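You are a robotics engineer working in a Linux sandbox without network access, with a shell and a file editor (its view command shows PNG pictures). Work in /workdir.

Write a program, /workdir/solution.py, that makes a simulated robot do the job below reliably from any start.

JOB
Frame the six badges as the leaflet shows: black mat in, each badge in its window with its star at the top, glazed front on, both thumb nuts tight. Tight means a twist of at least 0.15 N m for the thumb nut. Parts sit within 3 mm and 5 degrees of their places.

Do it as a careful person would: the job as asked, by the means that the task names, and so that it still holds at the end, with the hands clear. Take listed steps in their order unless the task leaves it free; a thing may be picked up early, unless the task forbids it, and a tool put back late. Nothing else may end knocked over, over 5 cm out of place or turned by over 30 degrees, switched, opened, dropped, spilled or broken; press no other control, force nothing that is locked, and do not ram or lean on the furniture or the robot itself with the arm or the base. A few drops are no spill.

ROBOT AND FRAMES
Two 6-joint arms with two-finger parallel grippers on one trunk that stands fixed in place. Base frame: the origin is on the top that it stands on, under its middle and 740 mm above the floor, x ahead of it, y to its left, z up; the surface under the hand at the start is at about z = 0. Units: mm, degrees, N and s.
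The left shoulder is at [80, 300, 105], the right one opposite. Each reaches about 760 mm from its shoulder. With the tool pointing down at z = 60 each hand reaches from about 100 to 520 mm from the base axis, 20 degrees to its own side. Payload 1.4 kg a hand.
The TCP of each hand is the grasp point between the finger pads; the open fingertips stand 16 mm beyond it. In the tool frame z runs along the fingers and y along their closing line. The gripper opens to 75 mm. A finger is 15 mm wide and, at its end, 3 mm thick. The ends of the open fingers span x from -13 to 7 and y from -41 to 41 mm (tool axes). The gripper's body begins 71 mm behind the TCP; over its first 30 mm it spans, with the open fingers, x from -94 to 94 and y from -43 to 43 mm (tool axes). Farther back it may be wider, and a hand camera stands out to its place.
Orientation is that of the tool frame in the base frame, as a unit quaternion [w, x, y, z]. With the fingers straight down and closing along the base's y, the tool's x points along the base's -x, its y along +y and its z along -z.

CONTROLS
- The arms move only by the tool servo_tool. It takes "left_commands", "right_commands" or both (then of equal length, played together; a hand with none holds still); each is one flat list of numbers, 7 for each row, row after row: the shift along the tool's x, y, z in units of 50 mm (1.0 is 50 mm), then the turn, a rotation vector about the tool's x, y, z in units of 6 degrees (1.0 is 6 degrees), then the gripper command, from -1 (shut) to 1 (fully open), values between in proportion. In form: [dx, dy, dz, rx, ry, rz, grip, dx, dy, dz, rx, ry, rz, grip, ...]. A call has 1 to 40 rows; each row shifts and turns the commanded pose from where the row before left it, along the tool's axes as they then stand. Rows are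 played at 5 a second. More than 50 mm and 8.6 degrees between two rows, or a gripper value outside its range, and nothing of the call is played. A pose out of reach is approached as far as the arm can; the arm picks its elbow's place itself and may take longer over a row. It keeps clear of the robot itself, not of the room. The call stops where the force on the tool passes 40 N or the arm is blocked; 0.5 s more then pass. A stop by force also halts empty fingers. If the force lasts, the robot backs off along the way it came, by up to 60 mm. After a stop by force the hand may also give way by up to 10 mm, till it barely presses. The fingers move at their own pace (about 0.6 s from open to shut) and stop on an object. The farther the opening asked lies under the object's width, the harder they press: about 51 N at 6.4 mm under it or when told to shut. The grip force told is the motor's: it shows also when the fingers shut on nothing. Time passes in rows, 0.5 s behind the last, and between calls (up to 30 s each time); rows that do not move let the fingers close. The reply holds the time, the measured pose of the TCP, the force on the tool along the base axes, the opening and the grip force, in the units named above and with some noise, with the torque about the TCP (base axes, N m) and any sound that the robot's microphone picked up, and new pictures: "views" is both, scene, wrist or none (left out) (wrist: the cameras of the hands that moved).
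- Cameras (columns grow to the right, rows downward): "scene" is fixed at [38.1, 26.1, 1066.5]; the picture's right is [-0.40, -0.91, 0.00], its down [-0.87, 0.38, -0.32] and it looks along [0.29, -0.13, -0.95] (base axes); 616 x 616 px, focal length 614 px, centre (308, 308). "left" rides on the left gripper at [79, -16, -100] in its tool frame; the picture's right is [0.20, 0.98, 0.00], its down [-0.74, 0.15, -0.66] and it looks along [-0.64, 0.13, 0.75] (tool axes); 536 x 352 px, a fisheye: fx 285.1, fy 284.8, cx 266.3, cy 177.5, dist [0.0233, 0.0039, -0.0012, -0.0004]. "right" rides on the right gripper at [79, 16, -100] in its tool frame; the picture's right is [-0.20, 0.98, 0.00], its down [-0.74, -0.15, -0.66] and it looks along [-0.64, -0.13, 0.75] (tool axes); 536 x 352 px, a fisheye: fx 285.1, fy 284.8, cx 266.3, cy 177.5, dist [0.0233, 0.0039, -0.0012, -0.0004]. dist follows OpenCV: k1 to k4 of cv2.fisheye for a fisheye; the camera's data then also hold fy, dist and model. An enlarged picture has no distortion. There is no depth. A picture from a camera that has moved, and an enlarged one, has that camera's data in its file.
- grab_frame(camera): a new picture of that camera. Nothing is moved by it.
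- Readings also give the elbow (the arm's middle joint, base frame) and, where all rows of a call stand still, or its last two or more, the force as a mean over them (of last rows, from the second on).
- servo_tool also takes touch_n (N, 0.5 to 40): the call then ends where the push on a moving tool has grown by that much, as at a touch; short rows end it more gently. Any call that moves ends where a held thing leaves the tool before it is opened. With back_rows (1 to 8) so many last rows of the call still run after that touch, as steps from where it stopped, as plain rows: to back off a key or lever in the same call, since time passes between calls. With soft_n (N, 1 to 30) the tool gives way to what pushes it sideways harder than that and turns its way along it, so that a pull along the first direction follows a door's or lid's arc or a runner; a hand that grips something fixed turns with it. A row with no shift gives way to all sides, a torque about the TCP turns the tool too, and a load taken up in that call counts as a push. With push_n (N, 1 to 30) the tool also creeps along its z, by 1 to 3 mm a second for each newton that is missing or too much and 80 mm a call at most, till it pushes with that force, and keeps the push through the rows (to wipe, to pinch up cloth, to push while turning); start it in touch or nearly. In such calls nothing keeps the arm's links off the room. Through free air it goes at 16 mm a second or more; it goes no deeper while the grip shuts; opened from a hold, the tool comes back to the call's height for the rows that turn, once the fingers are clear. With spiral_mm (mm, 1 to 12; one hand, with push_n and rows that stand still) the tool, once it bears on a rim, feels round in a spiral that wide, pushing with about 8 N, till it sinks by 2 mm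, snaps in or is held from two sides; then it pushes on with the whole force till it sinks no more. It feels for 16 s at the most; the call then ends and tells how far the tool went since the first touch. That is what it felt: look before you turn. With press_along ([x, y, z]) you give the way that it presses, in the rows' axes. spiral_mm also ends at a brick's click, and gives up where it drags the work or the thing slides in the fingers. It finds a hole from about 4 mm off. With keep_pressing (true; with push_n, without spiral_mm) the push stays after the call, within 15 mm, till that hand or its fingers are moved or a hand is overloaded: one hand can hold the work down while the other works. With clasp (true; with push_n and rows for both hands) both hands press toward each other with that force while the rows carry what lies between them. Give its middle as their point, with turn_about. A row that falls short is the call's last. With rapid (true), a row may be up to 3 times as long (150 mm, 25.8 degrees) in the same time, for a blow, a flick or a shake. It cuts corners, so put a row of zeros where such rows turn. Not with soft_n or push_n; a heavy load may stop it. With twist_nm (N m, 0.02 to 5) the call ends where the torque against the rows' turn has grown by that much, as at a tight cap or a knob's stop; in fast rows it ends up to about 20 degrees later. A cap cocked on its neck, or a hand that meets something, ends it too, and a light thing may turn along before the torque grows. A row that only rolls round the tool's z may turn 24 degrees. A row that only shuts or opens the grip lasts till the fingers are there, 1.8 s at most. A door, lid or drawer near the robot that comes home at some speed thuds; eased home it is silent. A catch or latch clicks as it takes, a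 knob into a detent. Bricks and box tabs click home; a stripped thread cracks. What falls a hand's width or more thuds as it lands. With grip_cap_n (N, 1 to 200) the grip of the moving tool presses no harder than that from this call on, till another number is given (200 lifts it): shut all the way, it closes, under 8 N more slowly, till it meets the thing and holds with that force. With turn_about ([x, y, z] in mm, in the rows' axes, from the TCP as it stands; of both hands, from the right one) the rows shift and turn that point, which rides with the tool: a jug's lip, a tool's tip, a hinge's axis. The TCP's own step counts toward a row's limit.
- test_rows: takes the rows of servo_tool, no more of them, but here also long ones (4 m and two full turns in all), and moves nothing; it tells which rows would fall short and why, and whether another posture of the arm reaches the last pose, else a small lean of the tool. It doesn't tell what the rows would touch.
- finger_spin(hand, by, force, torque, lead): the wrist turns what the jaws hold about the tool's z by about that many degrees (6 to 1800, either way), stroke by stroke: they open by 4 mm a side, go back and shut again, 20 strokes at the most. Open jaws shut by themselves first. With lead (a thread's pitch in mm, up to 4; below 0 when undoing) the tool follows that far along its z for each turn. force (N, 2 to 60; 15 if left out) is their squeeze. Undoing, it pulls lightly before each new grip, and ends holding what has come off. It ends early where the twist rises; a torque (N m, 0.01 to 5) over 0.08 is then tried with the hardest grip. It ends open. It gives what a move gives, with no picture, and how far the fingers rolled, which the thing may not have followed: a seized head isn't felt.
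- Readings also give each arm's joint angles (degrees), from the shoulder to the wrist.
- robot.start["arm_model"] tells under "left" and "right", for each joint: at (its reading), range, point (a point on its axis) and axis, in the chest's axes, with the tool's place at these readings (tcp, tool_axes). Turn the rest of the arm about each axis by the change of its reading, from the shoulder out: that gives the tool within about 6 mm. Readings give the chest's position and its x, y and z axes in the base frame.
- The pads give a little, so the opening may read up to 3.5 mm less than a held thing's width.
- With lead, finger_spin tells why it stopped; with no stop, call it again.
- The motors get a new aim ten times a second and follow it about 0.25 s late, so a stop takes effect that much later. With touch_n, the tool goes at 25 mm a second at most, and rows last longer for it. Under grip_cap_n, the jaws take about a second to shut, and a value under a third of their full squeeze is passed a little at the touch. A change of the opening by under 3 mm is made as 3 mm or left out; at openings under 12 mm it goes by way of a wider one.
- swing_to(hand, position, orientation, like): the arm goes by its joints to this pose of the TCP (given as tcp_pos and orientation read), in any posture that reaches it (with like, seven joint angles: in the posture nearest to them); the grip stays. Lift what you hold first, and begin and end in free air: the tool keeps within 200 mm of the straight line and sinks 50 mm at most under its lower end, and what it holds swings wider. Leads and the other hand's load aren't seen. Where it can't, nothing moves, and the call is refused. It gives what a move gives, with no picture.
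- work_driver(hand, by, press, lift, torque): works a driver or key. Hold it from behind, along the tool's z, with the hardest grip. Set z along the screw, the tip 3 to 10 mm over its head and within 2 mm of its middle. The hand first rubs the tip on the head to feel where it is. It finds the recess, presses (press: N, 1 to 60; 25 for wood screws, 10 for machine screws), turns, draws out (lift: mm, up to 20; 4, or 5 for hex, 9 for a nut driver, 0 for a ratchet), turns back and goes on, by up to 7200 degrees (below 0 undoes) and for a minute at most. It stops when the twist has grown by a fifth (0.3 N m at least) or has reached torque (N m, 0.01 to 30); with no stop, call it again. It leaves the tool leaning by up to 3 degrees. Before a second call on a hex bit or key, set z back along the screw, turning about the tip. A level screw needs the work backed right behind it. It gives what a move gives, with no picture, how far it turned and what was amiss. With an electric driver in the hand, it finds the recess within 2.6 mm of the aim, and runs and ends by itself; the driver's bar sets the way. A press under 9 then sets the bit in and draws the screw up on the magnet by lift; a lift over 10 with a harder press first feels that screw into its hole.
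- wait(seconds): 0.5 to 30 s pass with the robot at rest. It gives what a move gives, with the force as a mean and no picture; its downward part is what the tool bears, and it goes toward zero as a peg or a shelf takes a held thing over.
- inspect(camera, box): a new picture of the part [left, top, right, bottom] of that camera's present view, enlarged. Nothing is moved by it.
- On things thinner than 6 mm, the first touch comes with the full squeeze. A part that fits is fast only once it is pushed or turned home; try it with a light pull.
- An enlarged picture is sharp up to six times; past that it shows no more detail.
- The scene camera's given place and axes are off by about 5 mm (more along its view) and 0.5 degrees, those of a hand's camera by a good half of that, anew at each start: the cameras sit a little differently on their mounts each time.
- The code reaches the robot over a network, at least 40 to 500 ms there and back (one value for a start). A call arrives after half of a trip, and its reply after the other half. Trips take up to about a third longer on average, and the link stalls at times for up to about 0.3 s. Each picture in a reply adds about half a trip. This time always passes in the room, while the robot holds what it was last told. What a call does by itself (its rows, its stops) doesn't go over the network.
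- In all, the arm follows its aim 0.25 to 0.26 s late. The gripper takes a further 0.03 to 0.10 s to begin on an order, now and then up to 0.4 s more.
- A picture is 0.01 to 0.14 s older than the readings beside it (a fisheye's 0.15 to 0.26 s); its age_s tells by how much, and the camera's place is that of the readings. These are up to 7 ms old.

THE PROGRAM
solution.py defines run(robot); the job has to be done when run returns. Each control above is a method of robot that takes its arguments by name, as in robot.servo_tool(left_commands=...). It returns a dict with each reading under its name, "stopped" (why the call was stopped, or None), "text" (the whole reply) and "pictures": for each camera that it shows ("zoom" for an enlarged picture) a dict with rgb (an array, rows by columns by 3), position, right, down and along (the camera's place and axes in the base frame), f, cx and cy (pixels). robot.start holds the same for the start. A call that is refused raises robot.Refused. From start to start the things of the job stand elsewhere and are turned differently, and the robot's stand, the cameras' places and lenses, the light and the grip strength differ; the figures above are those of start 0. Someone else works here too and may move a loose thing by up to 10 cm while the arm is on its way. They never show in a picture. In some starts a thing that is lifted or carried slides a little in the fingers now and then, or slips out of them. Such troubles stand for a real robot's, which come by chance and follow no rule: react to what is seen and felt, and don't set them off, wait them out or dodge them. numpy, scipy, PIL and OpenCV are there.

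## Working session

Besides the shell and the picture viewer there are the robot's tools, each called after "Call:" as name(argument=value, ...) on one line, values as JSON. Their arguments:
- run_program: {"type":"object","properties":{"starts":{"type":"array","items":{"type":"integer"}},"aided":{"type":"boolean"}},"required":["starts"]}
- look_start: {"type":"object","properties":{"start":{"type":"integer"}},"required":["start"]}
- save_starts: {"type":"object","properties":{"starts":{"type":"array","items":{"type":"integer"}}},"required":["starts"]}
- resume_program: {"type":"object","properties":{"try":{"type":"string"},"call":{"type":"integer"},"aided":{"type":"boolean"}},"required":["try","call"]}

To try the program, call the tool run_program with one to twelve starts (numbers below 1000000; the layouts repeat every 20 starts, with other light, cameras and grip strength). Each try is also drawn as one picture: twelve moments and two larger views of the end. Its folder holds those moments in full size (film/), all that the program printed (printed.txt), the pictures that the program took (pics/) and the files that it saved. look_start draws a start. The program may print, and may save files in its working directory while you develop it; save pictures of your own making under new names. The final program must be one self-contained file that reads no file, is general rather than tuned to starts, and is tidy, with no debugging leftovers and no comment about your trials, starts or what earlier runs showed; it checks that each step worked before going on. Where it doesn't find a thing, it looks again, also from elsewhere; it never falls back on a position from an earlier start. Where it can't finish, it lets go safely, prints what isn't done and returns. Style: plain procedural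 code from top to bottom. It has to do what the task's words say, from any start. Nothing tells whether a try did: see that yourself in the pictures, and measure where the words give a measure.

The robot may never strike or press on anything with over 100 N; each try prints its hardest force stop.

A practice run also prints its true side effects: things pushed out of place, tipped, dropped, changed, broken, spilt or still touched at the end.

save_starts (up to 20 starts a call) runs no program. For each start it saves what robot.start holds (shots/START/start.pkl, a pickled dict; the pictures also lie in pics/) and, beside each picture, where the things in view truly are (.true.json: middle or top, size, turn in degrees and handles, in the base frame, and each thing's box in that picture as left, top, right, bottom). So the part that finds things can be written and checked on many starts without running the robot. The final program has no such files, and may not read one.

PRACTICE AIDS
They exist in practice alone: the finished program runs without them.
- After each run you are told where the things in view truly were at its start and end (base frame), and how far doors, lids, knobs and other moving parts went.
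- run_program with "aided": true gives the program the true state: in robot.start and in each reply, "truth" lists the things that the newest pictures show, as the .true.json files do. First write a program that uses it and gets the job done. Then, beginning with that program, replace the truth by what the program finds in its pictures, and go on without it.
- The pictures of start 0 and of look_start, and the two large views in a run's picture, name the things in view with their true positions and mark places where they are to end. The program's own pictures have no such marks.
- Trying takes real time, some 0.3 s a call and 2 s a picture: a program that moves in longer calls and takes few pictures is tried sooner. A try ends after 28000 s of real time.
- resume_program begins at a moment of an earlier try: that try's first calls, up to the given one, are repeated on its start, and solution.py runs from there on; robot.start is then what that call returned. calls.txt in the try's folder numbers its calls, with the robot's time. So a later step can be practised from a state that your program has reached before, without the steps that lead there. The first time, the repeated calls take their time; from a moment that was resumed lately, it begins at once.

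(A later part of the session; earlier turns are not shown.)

Call:
run_program(starts=[140,141,142,143,144,145,147,149,151,152,153,157])

```text
start 140: the program ran to its end; ended at 1438 s after 583 calls; force stops 0; side effects: none; picture: runs/037_start140/film.png
truly, at the start (base frame, mm): window mat middle [459.0, -252.0, 21.0], turned -90.0 degrees; glazed front middle [439.0, 268.0, 27.0], turned -90.0 degrees; red souvenir badge middle [275.0, -252.0, 20.0], turned -55.0 degrees; yellow souvenir badge middle [345.0, -322.0, 20.0], turned -140.0 degrees; green souvenir badge middle [275.0, -182.0, 20.0], turned -70.0 degrees; blue souvenir badge middle [345.0, -182.0, 20.0], turned -115.0 degrees; purple souvenir badge middle [275.0, -322.0, 20.0], turned -30.0 degrees; orange souvenir badge middle [345.0, -252.0, 20.0], turned -130.0 degrees; thumb nut middle [292.0, 225.0, 16.0], turned -90.0 degrees; thumb nut middle [292.0, 305.0, 16.0], turned -90.0 degrees; badge frame work board middle [387.0, 10.0, 10.0], turned -90.0 degrees; shadow box middle [342.0, 10.0, 30.0], turned -90.0 degrees; badge frame leaflet middle [647.0, 21.0, 133.0], turned -89.0 degrees
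truly, at the end (base frame, mm): window mat middle [342.0, 10.0, 17.0], turned -90.0 degrees; glazed front middle [342.0, 10.0, 34.0], turned -90.0 degrees; red souvenir badge middle [372.0, 71.0, 19.0], turned -93.0 degrees; yellow souvenir badge middle [372.0, 10.0, 19.0], turned -88.0 degrees; green souvenir badge middle [373.0, -51.0, 19.0], turned -91.0 degrees; blue souvenir badge middle [311.0, 70.0, 19.0], turned -91.0 degrees; purple souvenir badge middle [311.0, 10.0, 19.0], turned -90.0 degrees; orange souvenir badge middle [311.0, -52.0, 19.0], turned -91.0 degrees; thumb nut middle [342.0, -96.0, 49.0], turned 4.0 degrees; thumb nut middle [343.0, 114.0, 49.0], turned 101.0 degrees; shadow box middle [342.0, 9.0, 30.0], turned -90.0 degrees; badge frame work board middle [387.0, 10.0, 10.0], turned -90.0 degrees
Trouble: the left nut is not on its stud.
Trouble: a move was stopped: stopped in row 1 (left hand): the held thing left the tool; the commanded pose is now the measured one.
The badges are framed.

start 141: the program ran to its end; ended at 1476 s after 546 calls; force stops 0; side effects: none; picture: runs/037_start141/film.png
truly, at the start (base frame, mm): window mat middle [409.0, -252.0, 21.0], turned -90.0 degrees; glazed front middle [389.0, 268.0, 27.0], turned -90.0 degrees; red souvenir badge middle [225.0, -252.0, 20.0], turned -55.0 degrees; yellow souvenir badge middle [295.0, -322.0, 20.0], turned -140.0 degrees; green souvenir badge middle [225.0, -182.0, 20.0], turned -70.0 degrees; blue souvenir badge middle [295.0, -182.0, 20.0], turned -115.0 degrees; purple souvenir badge middle [225.0, -322.0, 20.0], turned -30.0 degrees; orange souvenir badge middle [295.0, -252.0, 20.0], turned -130.0 degrees; thumb nut middle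 [242.0, 225.0, 16.0], turned -90.0 degrees; thumb nut middle [242.0, 305.0, 16.0], turned -90.0 degrees; badge frame work board middle [337.0, 10.0, 10.0], turned -90.0 degrees; shadow box middle [292.0, 10.0, 30.0], turned -90.0 degrees; badge frame leaflet middle [597.0, 37.0, 133.0], turned -91.0 degrees
truly, at the end (base frame, mm): window mat middle [292.0, 9.0, 17.0], turned -90.0 degrees; glazed front middle [293.0, 8.0, 34.0], turned -91.0 degrees; yellow souvenir badge middle [323.0, 8.0, 19.0], turned -91.0 degrees; green souvenir badge middle [322.0, -52.0, 19.0], turned -93.0 degrees; purple souvenir badge middle [260.0, 10.0, 19.0], turned -91.0 degrees; orange souvenir badge middle [261.0, -52.0, 19.0], turned -91.0 degrees; thumb nut middle [291.0, -96.0, 49.0], turned -82.0 degrees; thumb nut middle [293.0, 114.0, 49.0], turned -39.0 degrees; shadow box middle [292.0, 9.0, 30.0], turned -91.0 degrees; badge frame work board middle [337.0, 10.0, 10.0], turned -90.0 degrees
The badges are framed.

start 142: the program ran to its end; ended at 1991 s after 775 calls; force stops 0; side effects: none; picture: runs/037_start142/film.png
truly, at the start (base frame, mm): window mat middle [459.0, -202.0, 21.0], turned -90.0 degrees; glazed front middle [439.0, 318.0, 27.0], turned -90.0 degrees; red souvenir badge middle [275.0, -202.0, 20.0], turned -55.0 degrees; yellow souvenir badge middle [345.0, -272.0, 20.0], turned -140.0 degrees; green souvenir badge middle [275.0, -132.0, 20.0], turned -70.0 degrees; blue souvenir badge middle [345.0, -132.0, 20.0], turned -115.0 degrees; purple souvenir badge middle [275.0, -272.0, 20.0], turned -30.0 degrees; orange souvenir badge middle [345.0, -202.0, 20.0], turned -130.0 degrees; thumb nut middle [292.0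, 275.0, 16.0], turned -90.0 degrees; thumb nut middle [292.0, 355.0, 16.0], turned -90.0 degrees; badge frame work board middle [387.0, 60.0, 10.0], turned -90.0 degrees; shadow box middle [342.0, 60.0, 30.0], turned -90.0 degrees; badge frame leaflet middle [649.0, 7.0, 133.0], turned -90.0 degrees
truly, at the end (base frame, mm): window mat middle [343.0, 59.0, 17.0], turned -90.0 degrees; glazed front middle [343.0, 58.0, 34.0], turned -90.0 degrees; green souvenir badge middle [374.0, -2.0, 19.0], turned -90.0 degrees; blue souvenir badge middle [311.0, 121.0, 19.0], turned -90.0 degrees; purple souvenir badge middle [312.0, 58.0, 19.0], turned -90.0 degrees; orange souvenir badge middle [313.0, -2.0, 19.0], turned -89.0 degrees; thumb nut middle [343.0, -46.0, 49.0], turned 2.0 degrees; thumb nut middle [343.0, 164.0, 49.0], turned -34.0 degrees; shadow box middle [343.0, 59.0, 30.0], turned -90.0 degrees; badge frame work board middle [387.0, 60.0, 10.0], turned -90.0 degrees
Trouble: the right nut is not on its stud.
Trouble: a move was stopped: stopped in row 4 (left hand): the held thing left the tool; the commanded pose is now the measured one.
Trouble: a move was stopped: stopped in row 4 (left hand): the held thing left the tool; the commanded pose is now the measured one.
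Trouble: a move was stopped: stopped in row 18 (left hand): the held thing left the tool; the commanded pose is now the measured one.
Trouble: a move was stopped: stopped in row 9 (right hand): the held thing left the tool; the commanded pose is now the measured one.
The badges are framed.

start 143: the program ran to its end; ended at 1395 s after 540 calls; force stops 0; side effects: none; picture: runs/037_start143/film.png
truly, at the start (base frame, mm): window mat middle [459.0, -102.0, 21.0], turned -90.0 degrees; glazed front middle [439.0, 418.0, 27.0], turned -90.0 degrees; red souvenir badge middle [275.0, -102.0, 20.0], turned -55.0 degrees; yellow souvenir badge middle [345.0, -172.0, 20.0], turned -140.0 degrees; green souvenir badge middle [275.0, -32.0, 20.0], turned -70.0 degrees; blue souvenir badge middle [345.0, -32.0, 20.0], turned -115.0 degrees; purple souvenir badge middle [275.0, -172.0, 20.0], turned -30.0 degrees; orange souvenir badge middle [345.0, -102.0, 20.0], turned -130.0 degrees; thumb nut middle [292.0, 375.0, 16.0], turned -90.0 degrees; thumb nut middle [292.0, 455.0, 16.0], turned -90.0 degrees; badge frame work board middle [387.0, 160.0, 10.0], turned -90.0 degrees; shadow box middle [342.0, 160.0, 30.0], turned -90.0 degrees; badge frame leaflet middle [644.0, 150.0, 133.0], turned -91.0 degrees
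truly, at the end (base frame, mm): window mat middle [342.0, 160.0, 17.0], turned -90.0 degrees; glazed front middle [343.0, 160.0, 34.0], turned -90.0 degrees; red souvenir badge middle [373.0, 221.0, 19.0], turned -90.0 degrees; yellow souvenir badge middle [372.0, 159.0, 19.0], turned -90.0 degrees; green souvenir badge middle [372.0, 99.0, 19.0], turned -90.0 degrees; blue souvenir badge middle [310.0, 221.0, 19.0], turned -90.0 degrees; purple souvenir badge middle [310.0, 161.0, 19.0], turned -90.0 degrees; orange souvenir badge middle [310.0, 98.0, 19.0], turned -90.0 degrees; thumb nut middle [343.0, 264.0, 49.0], turned -16.0 degrees; thumb nut middle [341.0, 54.0, 49.0], turned -82.0 degrees; shadow box middle [342.0, 159.0, 30.0], turned -90.0 degrees; badge frame work board middle [387.0, 160.0, 10.0], turned -90.0 degrees; badge frame leaflet middle [644.0, 150.0, 133.0], turned -91.0 degrees
Trouble: a move was stopped: stopped in row 5 (right hand): the held thing left the tool; the commanded pose is now the measured one.
The badges are framed.

start 144: the program ran to its end; ended at 1547 s after 633 calls; force stops 0; side effects: none; picture: runs/037_start144/film.png
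truly, at the start (base frame, mm): window mat middle [459.0, -202.0, 21.0], turned -90.0 degrees; glazed front middle [439.0, 318.0, 27.0], turned -90.0 degrees; red souvenir badge middle [275.0, -202.0, 20.0], turned -55.0 degrees; yellow souvenir badge middle [345.0, -272.0, 20.0], turned -140.0 degrees; green souvenir badge middle [275.0, -132.0, 20.0], turned -70.0 degrees; blue souvenir badge middle [345.0, -132.0, 20.0], turned -115.0 degrees; purple souvenir badge middle [275.0, -272.0, 20.0], turned -30.0 degrees; orange souvenir badge middle [345.0, -202.0, 20.0], turned -130.0 degrees; thumb nut middle [292.0, 275.0, 16.0], turned -90.0 degrees; thumb nut middle [292.0, 355.0, 16.0], turned -90.0 degrees; badge frame work board middle [387.0, 60.0, 10.0], turned -90.0 degrees; shadow box middle [342.0, 60.0, 30.0], turned -90.0 degrees; badge frame leaflet middle [642.0, 28.0, 133.0], turned -90.0 degrees
truly, at the end (base frame, mm): window mat middle [342.0, 59.0, 17.0], turned -91.0 degrees; glazed front middle [343.0, 58.0, 34.0], turned -90.0 degrees; red souvenir badge middle [375.0, 120.0, 19.0], turned -93.0 degrees; yellow souvenir badge middle [373.0, 58.0, 19.0], turned -94.0 degrees; green souvenir badge middle [372.0, -2.0, 19.0], turned -88.0 degrees; blue souvenir badge middle [313.0, 120.0, 19.0], turned -91.0 degrees; purple souvenir badge middle [311.0, 60.0, 19.0], turned -92.0 degrees; orange souvenir badge middle [310.0, -1.0, 19.0], turned -89.0 degrees; thumb nut middle [342.0, -46.0, 49.0], turned -78.0 degrees; thumb nut middle [343.0, 164.0, 49.0], turned -31.0 degrees; shadow box middle [343.0, 59.0, 30.0], turned -90.0 degrees; badge frame work board middle [387.0, 60.0, 10.0], turned -90.0 degrees
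The badges are framed.

start 145: the program ran to its end; ended at 1371 s after 570 calls; force stops 0; side effects: none; picture: runs/037_start145/film.png
truly, at the start (base frame, mm): window mat middle [459.0, -102.0, 21.0], turned -90.0 degrees; glazed front middle [439.0, 418.0, 27.0], turned -90.0 degrees; red souvenir badge middle [275.0, -102.0, 20.0], turned -55.0 degrees; yellow souvenir badge middle [345.0, -172.0, 20.0], turned -140.0 degrees; green souvenir badge middle [275.0, -32.0, 20.0], turned -70.0 degrees; blue souvenir badge middle [345.0, -32.0, 20.0], turned -115.0 degrees; purple souvenir badge middle [275.0, -172.0, 20.0], turned -30.0 degrees; orange souvenir badge middle [345.0, -102.0, 20.0], turned -130.0 degrees; thumb nut middle [292.0, 375.0, 16.0], turned -90.0 degrees; thumb nut middle [292.0, 455.0, 16.0], turned -90.0 degrees; badge frame work board middle [387.0, 160.0, 10.0], turned -90.0 degrees; shadow box middle [342.0, 160.0, 30.0], turned -90.0 degrees; badge frame leaflet middle [642.0, 160.0, 133.0], turned -90.0 degrees
truly, at the end (base frame, mm): window mat middle [341.0, 160.0, 17.0], turned -91.0 degrees; glazed front middle [343.0, 159.0, 34.0], turned -91.0 degrees; green souvenir badge middle [371.0, 99.0, 19.0], turned -89.0 degrees; blue souvenir badge middle [311.0, 221.0, 19.0], turned -91.0 degrees; orange souvenir badge middle [309.0, 100.0, 19.0], turned -91.0 degrees; thumb nut middle [340.0, 54.0, 49.0], turned -35.0 degrees; thumb nut middle [343.0, 264.0, 49.0], turned -30.0 degrees; shadow box middle [342.0, 159.0, 30.0], turned -91.0 degrees; badge frame work board middle [387.0, 160.0, 10.0], turned -90.0 degrees
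The badges are framed.

start 147: the program ran to its end; ended at 1455 s after 583 calls; force stops 0; side effects: none; picture: runs/037_start147/film.png
truly, at the start (base frame, mm): window mat middle [409.0, -202.0, 21.0], turned -90.0 degrees; glazed front middle [389.0, 318.0, 27.0], turned -90.0 degrees; red souvenir badge middle [225.0, -202.0, 20.0], turned -55.0 degrees; yellow souvenir badge middle [295.0, -272.0, 20.0], turned -140.0 degrees; green souvenir badge middle [225.0, -132.0, 20.0], turned -70.0 degrees; blue souvenir badge middle [295.0, -132.0, 20.0], turned -115.0 degrees; purple souvenir badge middle [225.0, -272.0, 20.0], turned -30.0 degrees; orange souvenir badge middle [295.0, -202.0, 20.0], turned -130.0 degrees; thumb nut middle [242.0, 275.0, 16.0], turned -90.0 degrees; thumb nut middle [242.0, 355.0, 16.0], turned -90.0 degrees; badge frame work board middle [337.0, 60.0, 10.0], turned -90.0 degrees; shadow box middle [292.0, 60.0, 30.0], turned -90.0 degrees; badge frame leaflet middle [592.0, 60.0, 133.0], turned -90.0 degrees
truly, at the end (base frame, mm): window mat middle [293.0, 60.0, 17.0], turned -91.0 degrees; glazed front middle [293.0, 59.0, 34.0], turned -91.0 degrees; yellow souvenir badge middle [324.0, 59.0, 19.0], turned -92.0 degrees; green souvenir badge middle [323.0, -2.0, 19.0], turned -92.0 degrees; blue souvenir badge middle [262.0, 121.0, 19.0], turned -90.0 degrees; purple souvenir badge middle [261.0, 60.0, 19.0], turned -92.0 degrees; orange souvenir badge middle [260.0, -1.0, 19.0], turned -91.0 degrees; thumb nut middle [291.0, -46.0, 49.0], turned -71.0 degrees; thumb nut middle [294.0, 164.0, 49.0], turned -45.0 degrees; shadow box middle [292.0, 59.0, 30.0], turned -91.0 degrees; badge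 frame work board middle [337.0, 60.0, 10.0], turned -90.0 degrees; lanyard peg middle [130.0, 777.0, 32.0], turned -90.0 degrees
Trouble: a move was stopped: stopped in row 5 (right hand): the held thing left the tool; the commanded pose is now the measured one.
The badges are framed.

start 149: the program ran to its end; ended at 1617 s after 601 calls; force stops 0; side effects: none; picture: runs/037_start149/film.png
truly, at the start (base frame, mm): window mat middle [459.0, -102.0, 21.0], turned -90.0 degrees; glazed front middle [439.0, 418.0, 27.0], turned -90.0 degrees; red souvenir badge middle [275.0, -102.0, 20.0], turned -55.0 degrees; yellow souvenir badge middle [345.0, -172.0, 20.0], turned -140.0 degrees; green souvenir badge middle [275.0, -32.0, 20.0], turned -70.0 degrees; blue souvenir badge middle [345.0, -32.0, 20.0], turned -115.0 degrees; purple souvenir badge middle [275.0, -172.0, 20.0], turned -30.0 degrees; orange souvenir badge middle [345.0, -102.0, 20.0], turned -130.0 degrees; thumb nut middle [292.0, 375.0, 16.0], turned -90.0 degrees; thumb nut middle [292.0, 455.0, 16.0], turned -90.0 degrees; badge frame work board middle [387.0, 160.0, 10.0], turned -90.0 degrees; shadow box middle [342.0, 160.0, 30.0], turned -90.0 degrees; badge frame leaflet middle [642.0, 160.0, 133.0], turned -90.0 degrees
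truly, at the end (base frame, mm): window mat middle [341.0, 159.0, 17.0], turned -91.0 degrees; glazed front middle [342.0, 158.0, 34.0], turned -90.0 degrees; red souvenir badge middle [373.0, 219.0, 19.0], turned -94.0 degrees; yellow souvenir badge middle [372.0, 159.0, 19.0], turned -91.0 degrees; green souvenir badge middle [370.0, 98.0, 19.0], turned -91.0 degrees; blue souvenir badge middle [311.0, 220.0, 19.0], turned -90.0 degrees; purple souvenir badge middle [310.0, 159.0, 19.0], turned -90.0 degrees; orange souvenir badge middle [309.0, 98.0, 19.0], turned -93.0 degrees; thumb nut middle [340.0, 54.0, 49.0], turned -91.0 degrees; thumb nut middle [343.0, 264.0, 49.0], turned -26.0 degrees; shadow box middle [342.0, 159.0, 30.0], turned -91.0 degrees; badge frame work board middle [387.0, 160.0, 10.0], turned -90.0 degrees
The badges are framed.

start 151: the program ran to its end; ended at 1865 s after 669 calls; force stops 0; side effects: none; picture: runs/037_start151/film.png
truly, at the start (base frame, mm): window mat middle [409.0, -202.0, 21.0], turned -90.0 degrees; glazed front middle [389.0, 318.0, 27.0], turned -90.0 degrees; red souvenir badge middle [225.0, -202.0, 20.0], turned -55.0 degrees; yellow souvenir badge middle [295.0, -272.0, 20.0], turned -140.0 degrees; green souvenir badge middle [225.0, -132.0, 20.0], turned -70.0 degrees; blue souvenir badge middle [295.0, -132.0, 20.0], turned -115.0 degrees; purple souvenir badge middle [225.0, -272.0, 20.0], turned -30.0 degrees; orange souvenir badge middle [295.0, -202.0, 20.0], turned -130.0 degrees; thumb nut middle [242.0, 275.0, 16.0], turned -90.0 degrees; thumb nut middle [242.0, 355.0, 16.0], turned -90.0 degrees; badge frame work board middle [337.0, 60.0, 10.0], turned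 -90.0 degrees; shadow box middle [292.0, 60.0, 30.0], turned -90.0 degrees; badge frame leaflet middle [592.0, 60.0, 133.0], turned -90.0 degrees
truly, at the end (base frame, mm): window mat middle [291.0, 61.0, 17.0], turned -91.0 degrees; glazed front middle [292.0, 59.0, 34.0], turned -91.0 degrees; red souvenir badge middle [323.0, 122.0, 19.0], turned -91.0 degrees; yellow souvenir badge middle [323.0, 61.0, 19.0], turned -92.0 degrees; green souvenir badge middle [322.0, -1.0, 19.0], turned -91.0 degrees; blue souvenir badge middle [261.0, 122.0, 19.0], turned -91.0 degrees; purple souvenir badge middle [260.0, 62.0, 19.0], turned -91.0 degrees; orange souvenir badge middle [260.0, 1.0, 19.0], turned -91.0 degrees; thumb nut middle [290.0, -45.0, 49.0], turned -90.0 degrees; thumb nut middle [293.0, 165.0, 49.0], turned -38.0 degrees; shadow box middle [292.0, 60.0, 30.0], turned -91.0 degrees; badge frame work board middle [337.0, 60.0, 10.0], turned -90.0 degrees; badge frame leaflet middle [592.0, 60.0, 133.0], turned -90.0 degrees
Trouble: a move was stopped: stopped in row 18 (right hand): the held thing left the tool; the commanded pose is now the measured one.
Trouble: a move was stopped: stopped in row 31 (right hand): the held thing left the tool; the commanded pose is now the measured one.
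The badges are framed.

start 152: the program ran to its end; ended at 1292 s after 538 calls; force stops 0; side effects: none; picture: runs/037_start152/film.png
truly, at the start (base frame, mm): window mat middle [459.0, -202.0, 21.0], turned -90.0 degrees; glazed front middle [439.0, 318.0, 27.0], turned -90.0 degrees; red souvenir badge middle [275.0, -202.0, 20.0], turned -55.0 degrees; yellow souvenir badge middle [345.0, -272.0, 20.0], turned -140.0 degrees; green souvenir badge middle [275.0, -132.0, 20.0], turned -70.0 degrees; blue souvenir badge middle [345.0, -132.0, 20.0], turned -115.0 degrees; purple souvenir badge middle [275.0, -272.0, 20.0], turned -30.0 degrees; orange souvenir badge middle [345.0, -202.0, 20.0], turned -130.0 degrees; thumb nut middle [292.0, 275.0, 16.0], turned -90.0 degrees; thumb nut middle [292.0, 355.0, 16.0], turned -90.0 degrees; badge frame work board middle [387.0, 60.0, 10.0], turned -90.0 degrees; shadow box middle [342.0, 60.0, 30.0], turned -90.0 degrees; badge frame leaflet middle [642.0, 60.0, 133.0], turned -90.0 degrees
truly, at the end (base frame, mm): window mat middle [342.0, 60.0, 17.0], turned -91.0 degrees; glazed front middle [343.0, 59.0, 34.0], turned -90.0 degrees; red souvenir badge middle [373.0, 121.0, 19.0], turned -91.0 degrees; yellow souvenir badge middle [373.0, 60.0, 19.0], turned -91.0 degrees; green souvenir badge middle [374.0, -1.0, 19.0], turned -89.0 degrees; blue souvenir badge middle [313.0, 121.0, 19.0], turned -91.0 degrees; purple souvenir badge middle [310.0, 61.0, 19.0], turned -92.0 degrees; orange souvenir badge middle [310.0, -1.0, 19.0], turned -91.0 degrees; thumb nut middle [341.0, -45.0, 49.0], turned -77.0 degrees; thumb nut middle [343.0, 165.0, 49.0], turned -34.0 degrees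; shadow box middle [342.0, 60.0, 30.0], turned -91.0 degrees; badge frame work board middle [387.0, 60.0, 10.0], turned -90.0 degrees
The badges are framed.

start 153: the program ran to its end; ended at 2073 s after 815 calls; force stops 0; side effects: none; picture: runs/037_start153/film.png
truly, at the start (base frame, mm): window mat middle [409.0, -202.0, 21.0], turned -90.0 degrees; glazed front middle [389.0, 318.0, 27.0], turned -90.0 degrees; red souvenir badge middle [225.0, -202.0, 20.0], turned -55.0 degrees; yellow souvenir badge middle [295.0, -272.0, 20.0], turned -140.0 degrees; green souvenir badge middle [225.0, -132.0, 20.0], turned -70.0 degrees; blue souvenir badge middle [295.0, -132.0, 20.0], turned -115.0 degrees; purple souvenir badge middle [225.0, -272.0, 20.0], turned -30.0 degrees; orange souvenir badge middle [295.0, -202.0, 20.0], turned -130.0 degrees; thumb nut middle [242.0, 275.0, 16.0], turned -90.0 degrees; thumb nut middle [242.0, 355.0, 16.0], turned -90.0 degrees; badge frame work board middle [337.0, 60.0, 10.0], turned -90.0 degrees; shadow box middle [292.0, 60.0, 30.0], turned -90.0 degrees; badge frame leaflet middle [592.0, 60.0, 133.0], turned -90.0 degrees
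truly, at the end (base frame, mm): window mat middle [292.0, 60.0, 17.0], turned -91.0 degrees; glazed front middle [293.0, 59.0, 35.0], turned -91.0 degrees; red souvenir badge middle [324.0, 120.0, 19.0], turned -93.0 degrees; yellow souvenir badge middle [322.0, 60.0, 19.0], turned -91.0 degrees; green souvenir badge middle [321.0, -1.0, 19.0], turned -91.0 degrees; blue souvenir badge middle [262.0, 121.0, 19.0], turned -91.0 degrees; purple souvenir badge middle [260.0, 60.0, 19.0], turned -91.0 degrees; orange souvenir badge middle [260.0, -1.0, 19.0], turned -91.0 degrees; thumb nut middle [293.0, 165.0, 49.0], turned -13.0 degrees; thumb nut middle [300.0, -52.0, 51.0], turned -50.0 degrees; shadow box middle [292.0, 60.0, 30.0], turned -91.0 degrees; badge frame work board middle [337.0, 60.0, 10.0], turned -90.0 degrees; badge frame leaflet middle [592.0, 60.0, 133.0], turned -90.0 degrees
Trouble: a move was stopped: stopped in row 1 (left hand): the held thing left the tool; the commanded pose is now the measured one.
Trouble: the right nut is not on its stud.
Trouble: the nut could not be picked up.
Trouble: the nut is not where it was.
Trouble: the nut could not be picked up.
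Trouble: the nut could not be picked up.
Trouble: the nut could not be picked up.
Trouble: the nut is not where it was.
Trouble: the nut could not be picked up.
Not done: the right nut.

start 157: the program ran to its end; ended at 1263 s after 505 calls; force stops 0; side effects: none; picture: runs/037_start157/film.png
truly, at the start (base frame, mm): window mat middle [459.0, -202.0, 21.0], turned -90.0 degrees; glazed front middle [439.0, 318.0, 27.0], turned -90.0 degrees; red souvenir badge middle [275.0, -202.0, 20.0], turned -55.0 degrees; yellow souvenir badge middle [345.0, -272.0, 20.0], turned -140.0 degrees; green souvenir badge middle [275.0, -132.0, 20.0], turned -70.0 degrees; blue souvenir badge middle [345.0, -132.0, 20.0], turned -115.0 degrees; purple souvenir badge middle [275.0, -272.0, 20.0], turned -30.0 degrees; orange souvenir badge middle [345.0, -202.0, 20.0], turned -130.0 degrees; thumb nut middle [292.0, 275.0, 16.0], turned -90.0 degrees; thumb nut middle [292.0, 355.0, 16.0], turned -90.0 degrees; badge frame work board middle [387.0, 60.0, 10.0], turned -90.0 degrees; shadow box middle [342.0, 60.0, 30.0], turned -90.0 degrees; badge frame leaflet middle [642.0, 60.0, 133.0], turned -90.0 degrees
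truly, at the end (base frame, mm): window mat middle [343.0, 59.0, 17.0], turned -90.0 degrees; glazed front middle [342.0, 58.0, 34.0], turned -90.0 degrees; red souvenir badge middle [374.0, 120.0, 19.0], turned -90.0 degrees; yellow souvenir badge middle [374.0, 59.0, 19.0], turned -91.0 degrees; green souvenir badge middle [374.0, -2.0, 19.0], turned -90.0 degrees; blue souvenir badge middle [313.0, 121.0, 19.0], turned -90.0 degrees; purple souvenir badge middle [312.0, 60.0, 19.0], turned -90.0 degrees; orange souvenir badge middle [313.0, -2.0, 19.0], turned -90.0 degrees; thumb nut middle [343.0, -46.0, 49.0], turned -71.0 degrees; thumb nut middle [343.0, 164.0, 49.0], turned -33.0 degrees; shadow box middle [343.0, 59.0, 30.0], turned -90.0 degrees; badge frame work board middle [387.0, 60.0, 10.0], turned -90.0 degrees
The badges are framed.
```

```bash
cd /workdir; for s in 140 142 153; do echo "=== $s"; grep -n -m1 -B24 "is not on its stud" runs/037_start$s/log.txt | cut -c1-175; done
```

```text
=== 140
336-[252  568s]   gap left 0 -> 23.1 24.4
337-[253  570s]   sink left 28.6->44.8 err [ 1.66 -0.19  2.59 -0.   -0.12  0.11] F [-0.4  0.4 -3.3]
338-[256  581s]   settle left [ 345.22  118.88   92.26  -30.57 -176.99  -99.8 ] 2.0 3 12 -> [-0.69  0.75 -0.23  0.02  0.09  0.15]
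339-[257  581s]   fit [74] front [343.3   13.85  40.26   0.55   0.22  -0.53] d [-1.82 -0.92 -0.9   0.35  0.05 -0.44] q 1.00
340-[258  581s]   fit [75] nut [346.19 119.39  87.02   0.63   0.74  80.03] d [ 0.15  0.43 -0.74  0.79  0.61 -0.01] q 0.93
341-[258  581s]   fit [75] nut [346.17 119.31  87.19  -0.09   0.16  80.04] d [-0.02 -0.08  0.17  0.07  0.03 -0.  ] q 0.91
342-[258  581s]   fit [75] stud [343.16 119.37  49.27   0.55   0.22  -0.53] d [-1.14  0.6   0.    0.    0.    0.  ] q 0.97
343-[258  581s]   find_stud [-1.14  0.6   0.  ]
344-[261  590s]   settle left [ 342.97  118.13   71.38  -31.34 -176.54 -100.07] 0.4 6 12 -> [ 0.21 -0.18  1.11 -0.17 -0.3  -0.27]
345-[262  590s]   fit [76] front [342.72  15.3   40.22   0.48   0.1   -0.09] d [-0.58  1.44 -0.04 -0.08 -0.13  0.44] q 0.97
346-[263  590s]   fit [77] nut [342.89 118.9   64.76  -0.     1.68  80.19] d [-0.06 -0.61 -0.21 -0.04  0.8  -0.02] q 0.89
347-[263  590s]   fit [77] nut [342.85 118.96  64.7    0.01   0.89  80.2 ] d [-0.03  0.06 -0.06 -0.03  0.01  0.  ] q 0.83
348-[263  590s]   fit [77] nut [342.86 118.95  64.72  -0.03   0.95  80.2 ] d [-0.03  0.05 -0.04 -0.07  0.07  0.  ] q 0.81
349-[263  590s]   fit [77] nut [342.86 118.94  64.73   0.02   0.9   80.2 ] d [-0.03  0.04 -0.03 -0.02  0.01  0.  ] q 0.81
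350-[263  590s]   watch_nut [-0.06 -1.21  9.61] F [0.5 0.5 1.8]
351-[269  608s]   settle left [ 341.64  120.13   71.46  -30.96 -176.69  -99.94] 0.4 6 12 -> [ 0.16 -0.21  0.57 -0.01  0.09  0.09]
352-[270  608s]   fit [78] front [342.5   15.61  40.1    0.48   0.06  -0.13] d [-0.22  0.32 -0.13  0.01 -0.04 -0.04] q 0.97
353-[271  608s]   fit [79] nut [341.68 120.96  65.39  -0.14   1.33  79.96] d [ 0.05 -0.03  0.06 -0.13  0.93 -0.01] q 0.89
354-[271  608s]   fit [79] nut [341.64 120.94  65.4   -0.02   0.43  79.97] d [-0.04 -0.01  0.01 -0.01  0.03  0.  ] q 0.89
355-[271  608s]   watch_nut [-1.11  0.45 10.42] F [0.8 0.1 1.1]
356-[272  610s]   gap left 29 -> 28.9 0.0
357-[273  612s]   sink left 70.5->92.5 err [ 0.55 -0.86  7.44 -0.41 -0.94  0.17] F [-0.2  0.1 -3.5]
358-[274  614s]   gap left 44 -> 43.9 0.0
359-[276  615s]   fit [80] front [344.04  17.29  40.35   0.47   0.06   0.13] d [ 1.54  1.68  0.26 -0.02  0.    0.25] q 1.00
360:[277  615s] XX put_nut the left nut is not on its stud
=== 142
482-[452 1126s]   fit [123] front [335.33  65.52  38.36  -0.36  -0.06   0.41] d [ 0.63  0.47  0.    0.05 -0.05 -0.07] q 0.91
483-[453 1126s]   fit [124] nut [335.59 -40.16  84.35  -2.83  -2.92  35.89] d [ 0.17 -0.19  0.11 -2.33 -2.83  0.04] q 0.90
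484-[453 1126s]   fit [124] nut [335.68 -40.23  84.1   -0.5   -0.14  35.83] d [ 0.09 -0.07 -0.25  0.01 -0.05  0.  ] q 0.90
485-[453 1126s]   fit [124] stud [336.03 -39.27  47.03  -0.36  -0.06   0.41] d [-0.03  0.15  0.    0.   -0.   -0.  ] q 0.90
486-[453 1126s]   find_stud [-0.03  0.15  0.  ]
487-[459 1144s]   settle right [336.61 -39.34  70.94 164.2  -73.49 -24.11] 0.4 6 12 -> [ 0.24 -0.42 -0.15 -0.08  0.06  0.03]
488-[460 1144s]   fit [125] front [334.83  65.    38.55  -0.39  -0.09   0.44] d [-0.5  -0.52  0.19 -0.03 -0.03  0.03] q 0.91
489-[461 1144s]   fit [126] nut [335.61 -38.7   64.29  -2.37  -3.9   35.77] d [-0.18  0.11  0.31 -2.19 -3.58 -0.01] q 0.92
490-[461 1144s]   fit [126] nut [335.86 -38.84  64.11  -0.14  -0.33  35.71] d [ 0.25 -0.14 -0.18  0.03 -0.01  0.  ] q 0.88
491-[461 1144s]   watch_nut [ 0.26  1.05 10.85] F [ 0.8 -0.9  1.6]
492-[467 1161s]   settle right [336.08 -39.82  71.05 164.19 -73.47 -24.11] 0.4 6 12 -> [-0.47 -0.1   0.24 -0.03 -0.12 -0.19]
493-[468 1161s]   fit [127] front [334.72  64.82  38.07  -0.48  -0.14   0.47] d [-0.11 -0.19 -0.47 -0.09 -0.05  0.03] q 0.89
494-[469 1161s]   fit [128] nut [335.88 -39.58  64.21  -2.54  -3.91  35.99] d [-0.14  0.07  0.38 -2.31 -3.72 -0.01] q 0.94
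495-[469 1161s]   fit [128] nut [336.05 -39.63  63.83  -0.21  -0.19  35.93] d [ 0.17 -0.06 -0.37  0.02 -0.01  0.  ] q 0.88
496-[469 1161s]   watch_nut [ 0.51  0.43 10.87] F [ 1.4 -0.7  2.8]
497-[470 1165s]   settle right [335.97 -39.98  70.74 164.15 -73.48 -24.11] 0.4 6 12 -> [-0.01 -0.23  0.44  0.15 -0.11  0.16]
498-[471 1165s]   fit [129] front [335.37  65.4   39.62  -0.32  -0.09   0.35] d [ 0.66  0.58  1.54  0.16  0.05 -0.12] q 0.90
499-[472 1165s]   fit [130] nut [335.32 -39.62  63.64  -2.96  -3.84  35.67] d [-0.19  0.08  0.32 -2.5  -3.56  0.04] q 0.92
500-[472 1165s]   fit [130] nut [335.51 -39.73  63.33  -0.43  -0.29  35.58] d [ 0.19 -0.11 -0.31  0.04 -0.01  0.  ] q 0.88
501-[472 1165s]   watch_nut [-0.49 -0.21  9.12] F [1.5 0.3 2. ]
502-[473 1168s]   gap right 29 -> 28.6 0.1
503-[474 1170s]   sink right 69.1->91.1 err [ 0.53 -0.29  7.07  0.8  -0.73 -0.01] F [ 0.2  0.6 -2.8]
504-[475 1172s]   gap right 44 -> 43.5 0.0
505-[477 1173s]   fit [131] front [336.89  64.36  38.48  -0.22   0.11   0.37] d [ 1.52 -1.04 -1.14  0.1   0.2   0.02] q 0.97
506:[478 1173s] XX put_nut the right nut is not on its stud
=== 153
459-[422  985s]   fit [120] nut [289.36 -45.28  86.65  -2.66  -3.15 -17.88] d [ 0.04 -0.38  0.83 -2.16 -3.13  0.03] q 0.94
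460-[422  985s]   fit [120] nut [289.27 -45.19  86.1   -0.53  -0.07 -17.95] d [-0.09  0.09 -0.56 -0.03 -0.05  0.  ] q 0.82
461-[422  985s]   fit [120] nut [289.27 -45.2   86.11  -0.61  -0.2  -17.95] d [-0.09  0.08 -0.54 -0.11 -0.18  0.  ] q 0.82
462-[422  985s]   fit [120] nut [289.27 -45.2   86.09  -0.53  -0.07 -17.95] d [-0.09  0.08 -0.56 -0.03 -0.05  0.  ] q 0.82
463-[422  985s]   fit [120] stud [289.   -44.    48.12  -0.55  -0.17   1.77] d [-0.28  0.5  -0.    0.   -0.   -0.  ] q 1.00
464-[422  985s]   find_stud [-0.28  0.5  -0.  ]
465-[426  997s]   settle right [289.59 -43.79  69.45 170.53 -55.84 -18.13] 0.4 6 12 -> [-0.32 -0.04 -1.31 -0.2  -0.12 -0.21]
466-[427  997s]   fit [121] front [285.64  60.08  39.22  -0.63  -0.14   1.86] d [-0.43 -0.29  0.13 -0.08  0.03  0.09] q 0.93
467-[428  997s]   fit [122] nut [289.3  -43.87  66.57  -2.1   -2.04 -17.46] d [ 0.01  0.02  0.34 -1.72 -2.17  0.  ] q 0.94
468-[428  997s]   fit [122] nut [289.3  -43.88  66.24  -0.38   0.13 -17.48] d [-0.   -0.01 -0.33 -0.   -0.01  0.  ] q 0.78
469-[428  997s]   fit [122] nut [289.22 -43.82  66.15  -0.51  -0.04 -17.48] d [-0.08  0.05 -0.42 -0.13 -0.18  0.  ] q 0.78
470-[428  997s]   fit [122] nut [289.29 -43.88  66.23  -0.38   0.12 -17.48] d [-0.01 -0.01 -0.34 -0.   -0.02  0.  ] q 0.78
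471-[428  997s]   watch_nut [ 0.28  0.82 11.86] F [0.4 0.1 1.6]
472-[429 1001s]   settle right [289.34 -44.06  69.7  170.46 -55.8  -18.13] 0.4 6 12 -> [ 0.18 -0.24  1.21  0.46  0.07  0.15]
473-[430 1001s]   fit [123] front [285.6   60.33  39.66  -0.58  -0.21   1.83] d [-0.04  0.25  0.44  0.05 -0.07 -0.04] q 0.93
474-[431 1001s]   fit [124] nut [288.63 -44.06  64.55  -2.85  -2.8  -17.75] d [ 0.07 -0.06  0.57 -1.75 -2.8   0.06] q 0.92
475-[431 1001s]   fit [124] nut [288.55 -44.01  63.98  -1.1   -0.02 -17.83] d [-0.08  0.05 -0.57  0.   -0.03  0.  ] q 0.82
476-[431 1001s]   fit [124] nut [288.53 -44.    63.97  -1.09  -0.1  -17.83] d [-0.1   0.06 -0.58  0.01 -0.11  0.  ] q 0.80
477-[431 1001s]   fit [124] nut [288.55 -44.01  63.98  -1.1   -0.02 -17.83] d [-0.08  0.05 -0.57  0.   -0.03  0.  ] q 0.82
478-[431 1001s]   watch_nut [-0.34  0.46  9.24] F [ 1.  -0.3  0.3]
479-[432 1004s]   gap right 29 -> 28.8 0.1
480-[433 1005s]   sink right 67.6->89.6 err [-0.09  0.1   7.01  0.75 -0.37 -0.  ] F [ 0.5 -0.2 -2.3]
481-[434 1007s]   gap right 44 -> 43.6 0.2
482-[436 1008s]   fit [125] front [287.22  59.96  40.57  -0.1    0.08   1.63] d [ 1.63 -0.36  0.91  0.48  0.29 -0.2 ] q 0.89
483:[437 1008s] XX put_nut the right nut is not on its stud
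```

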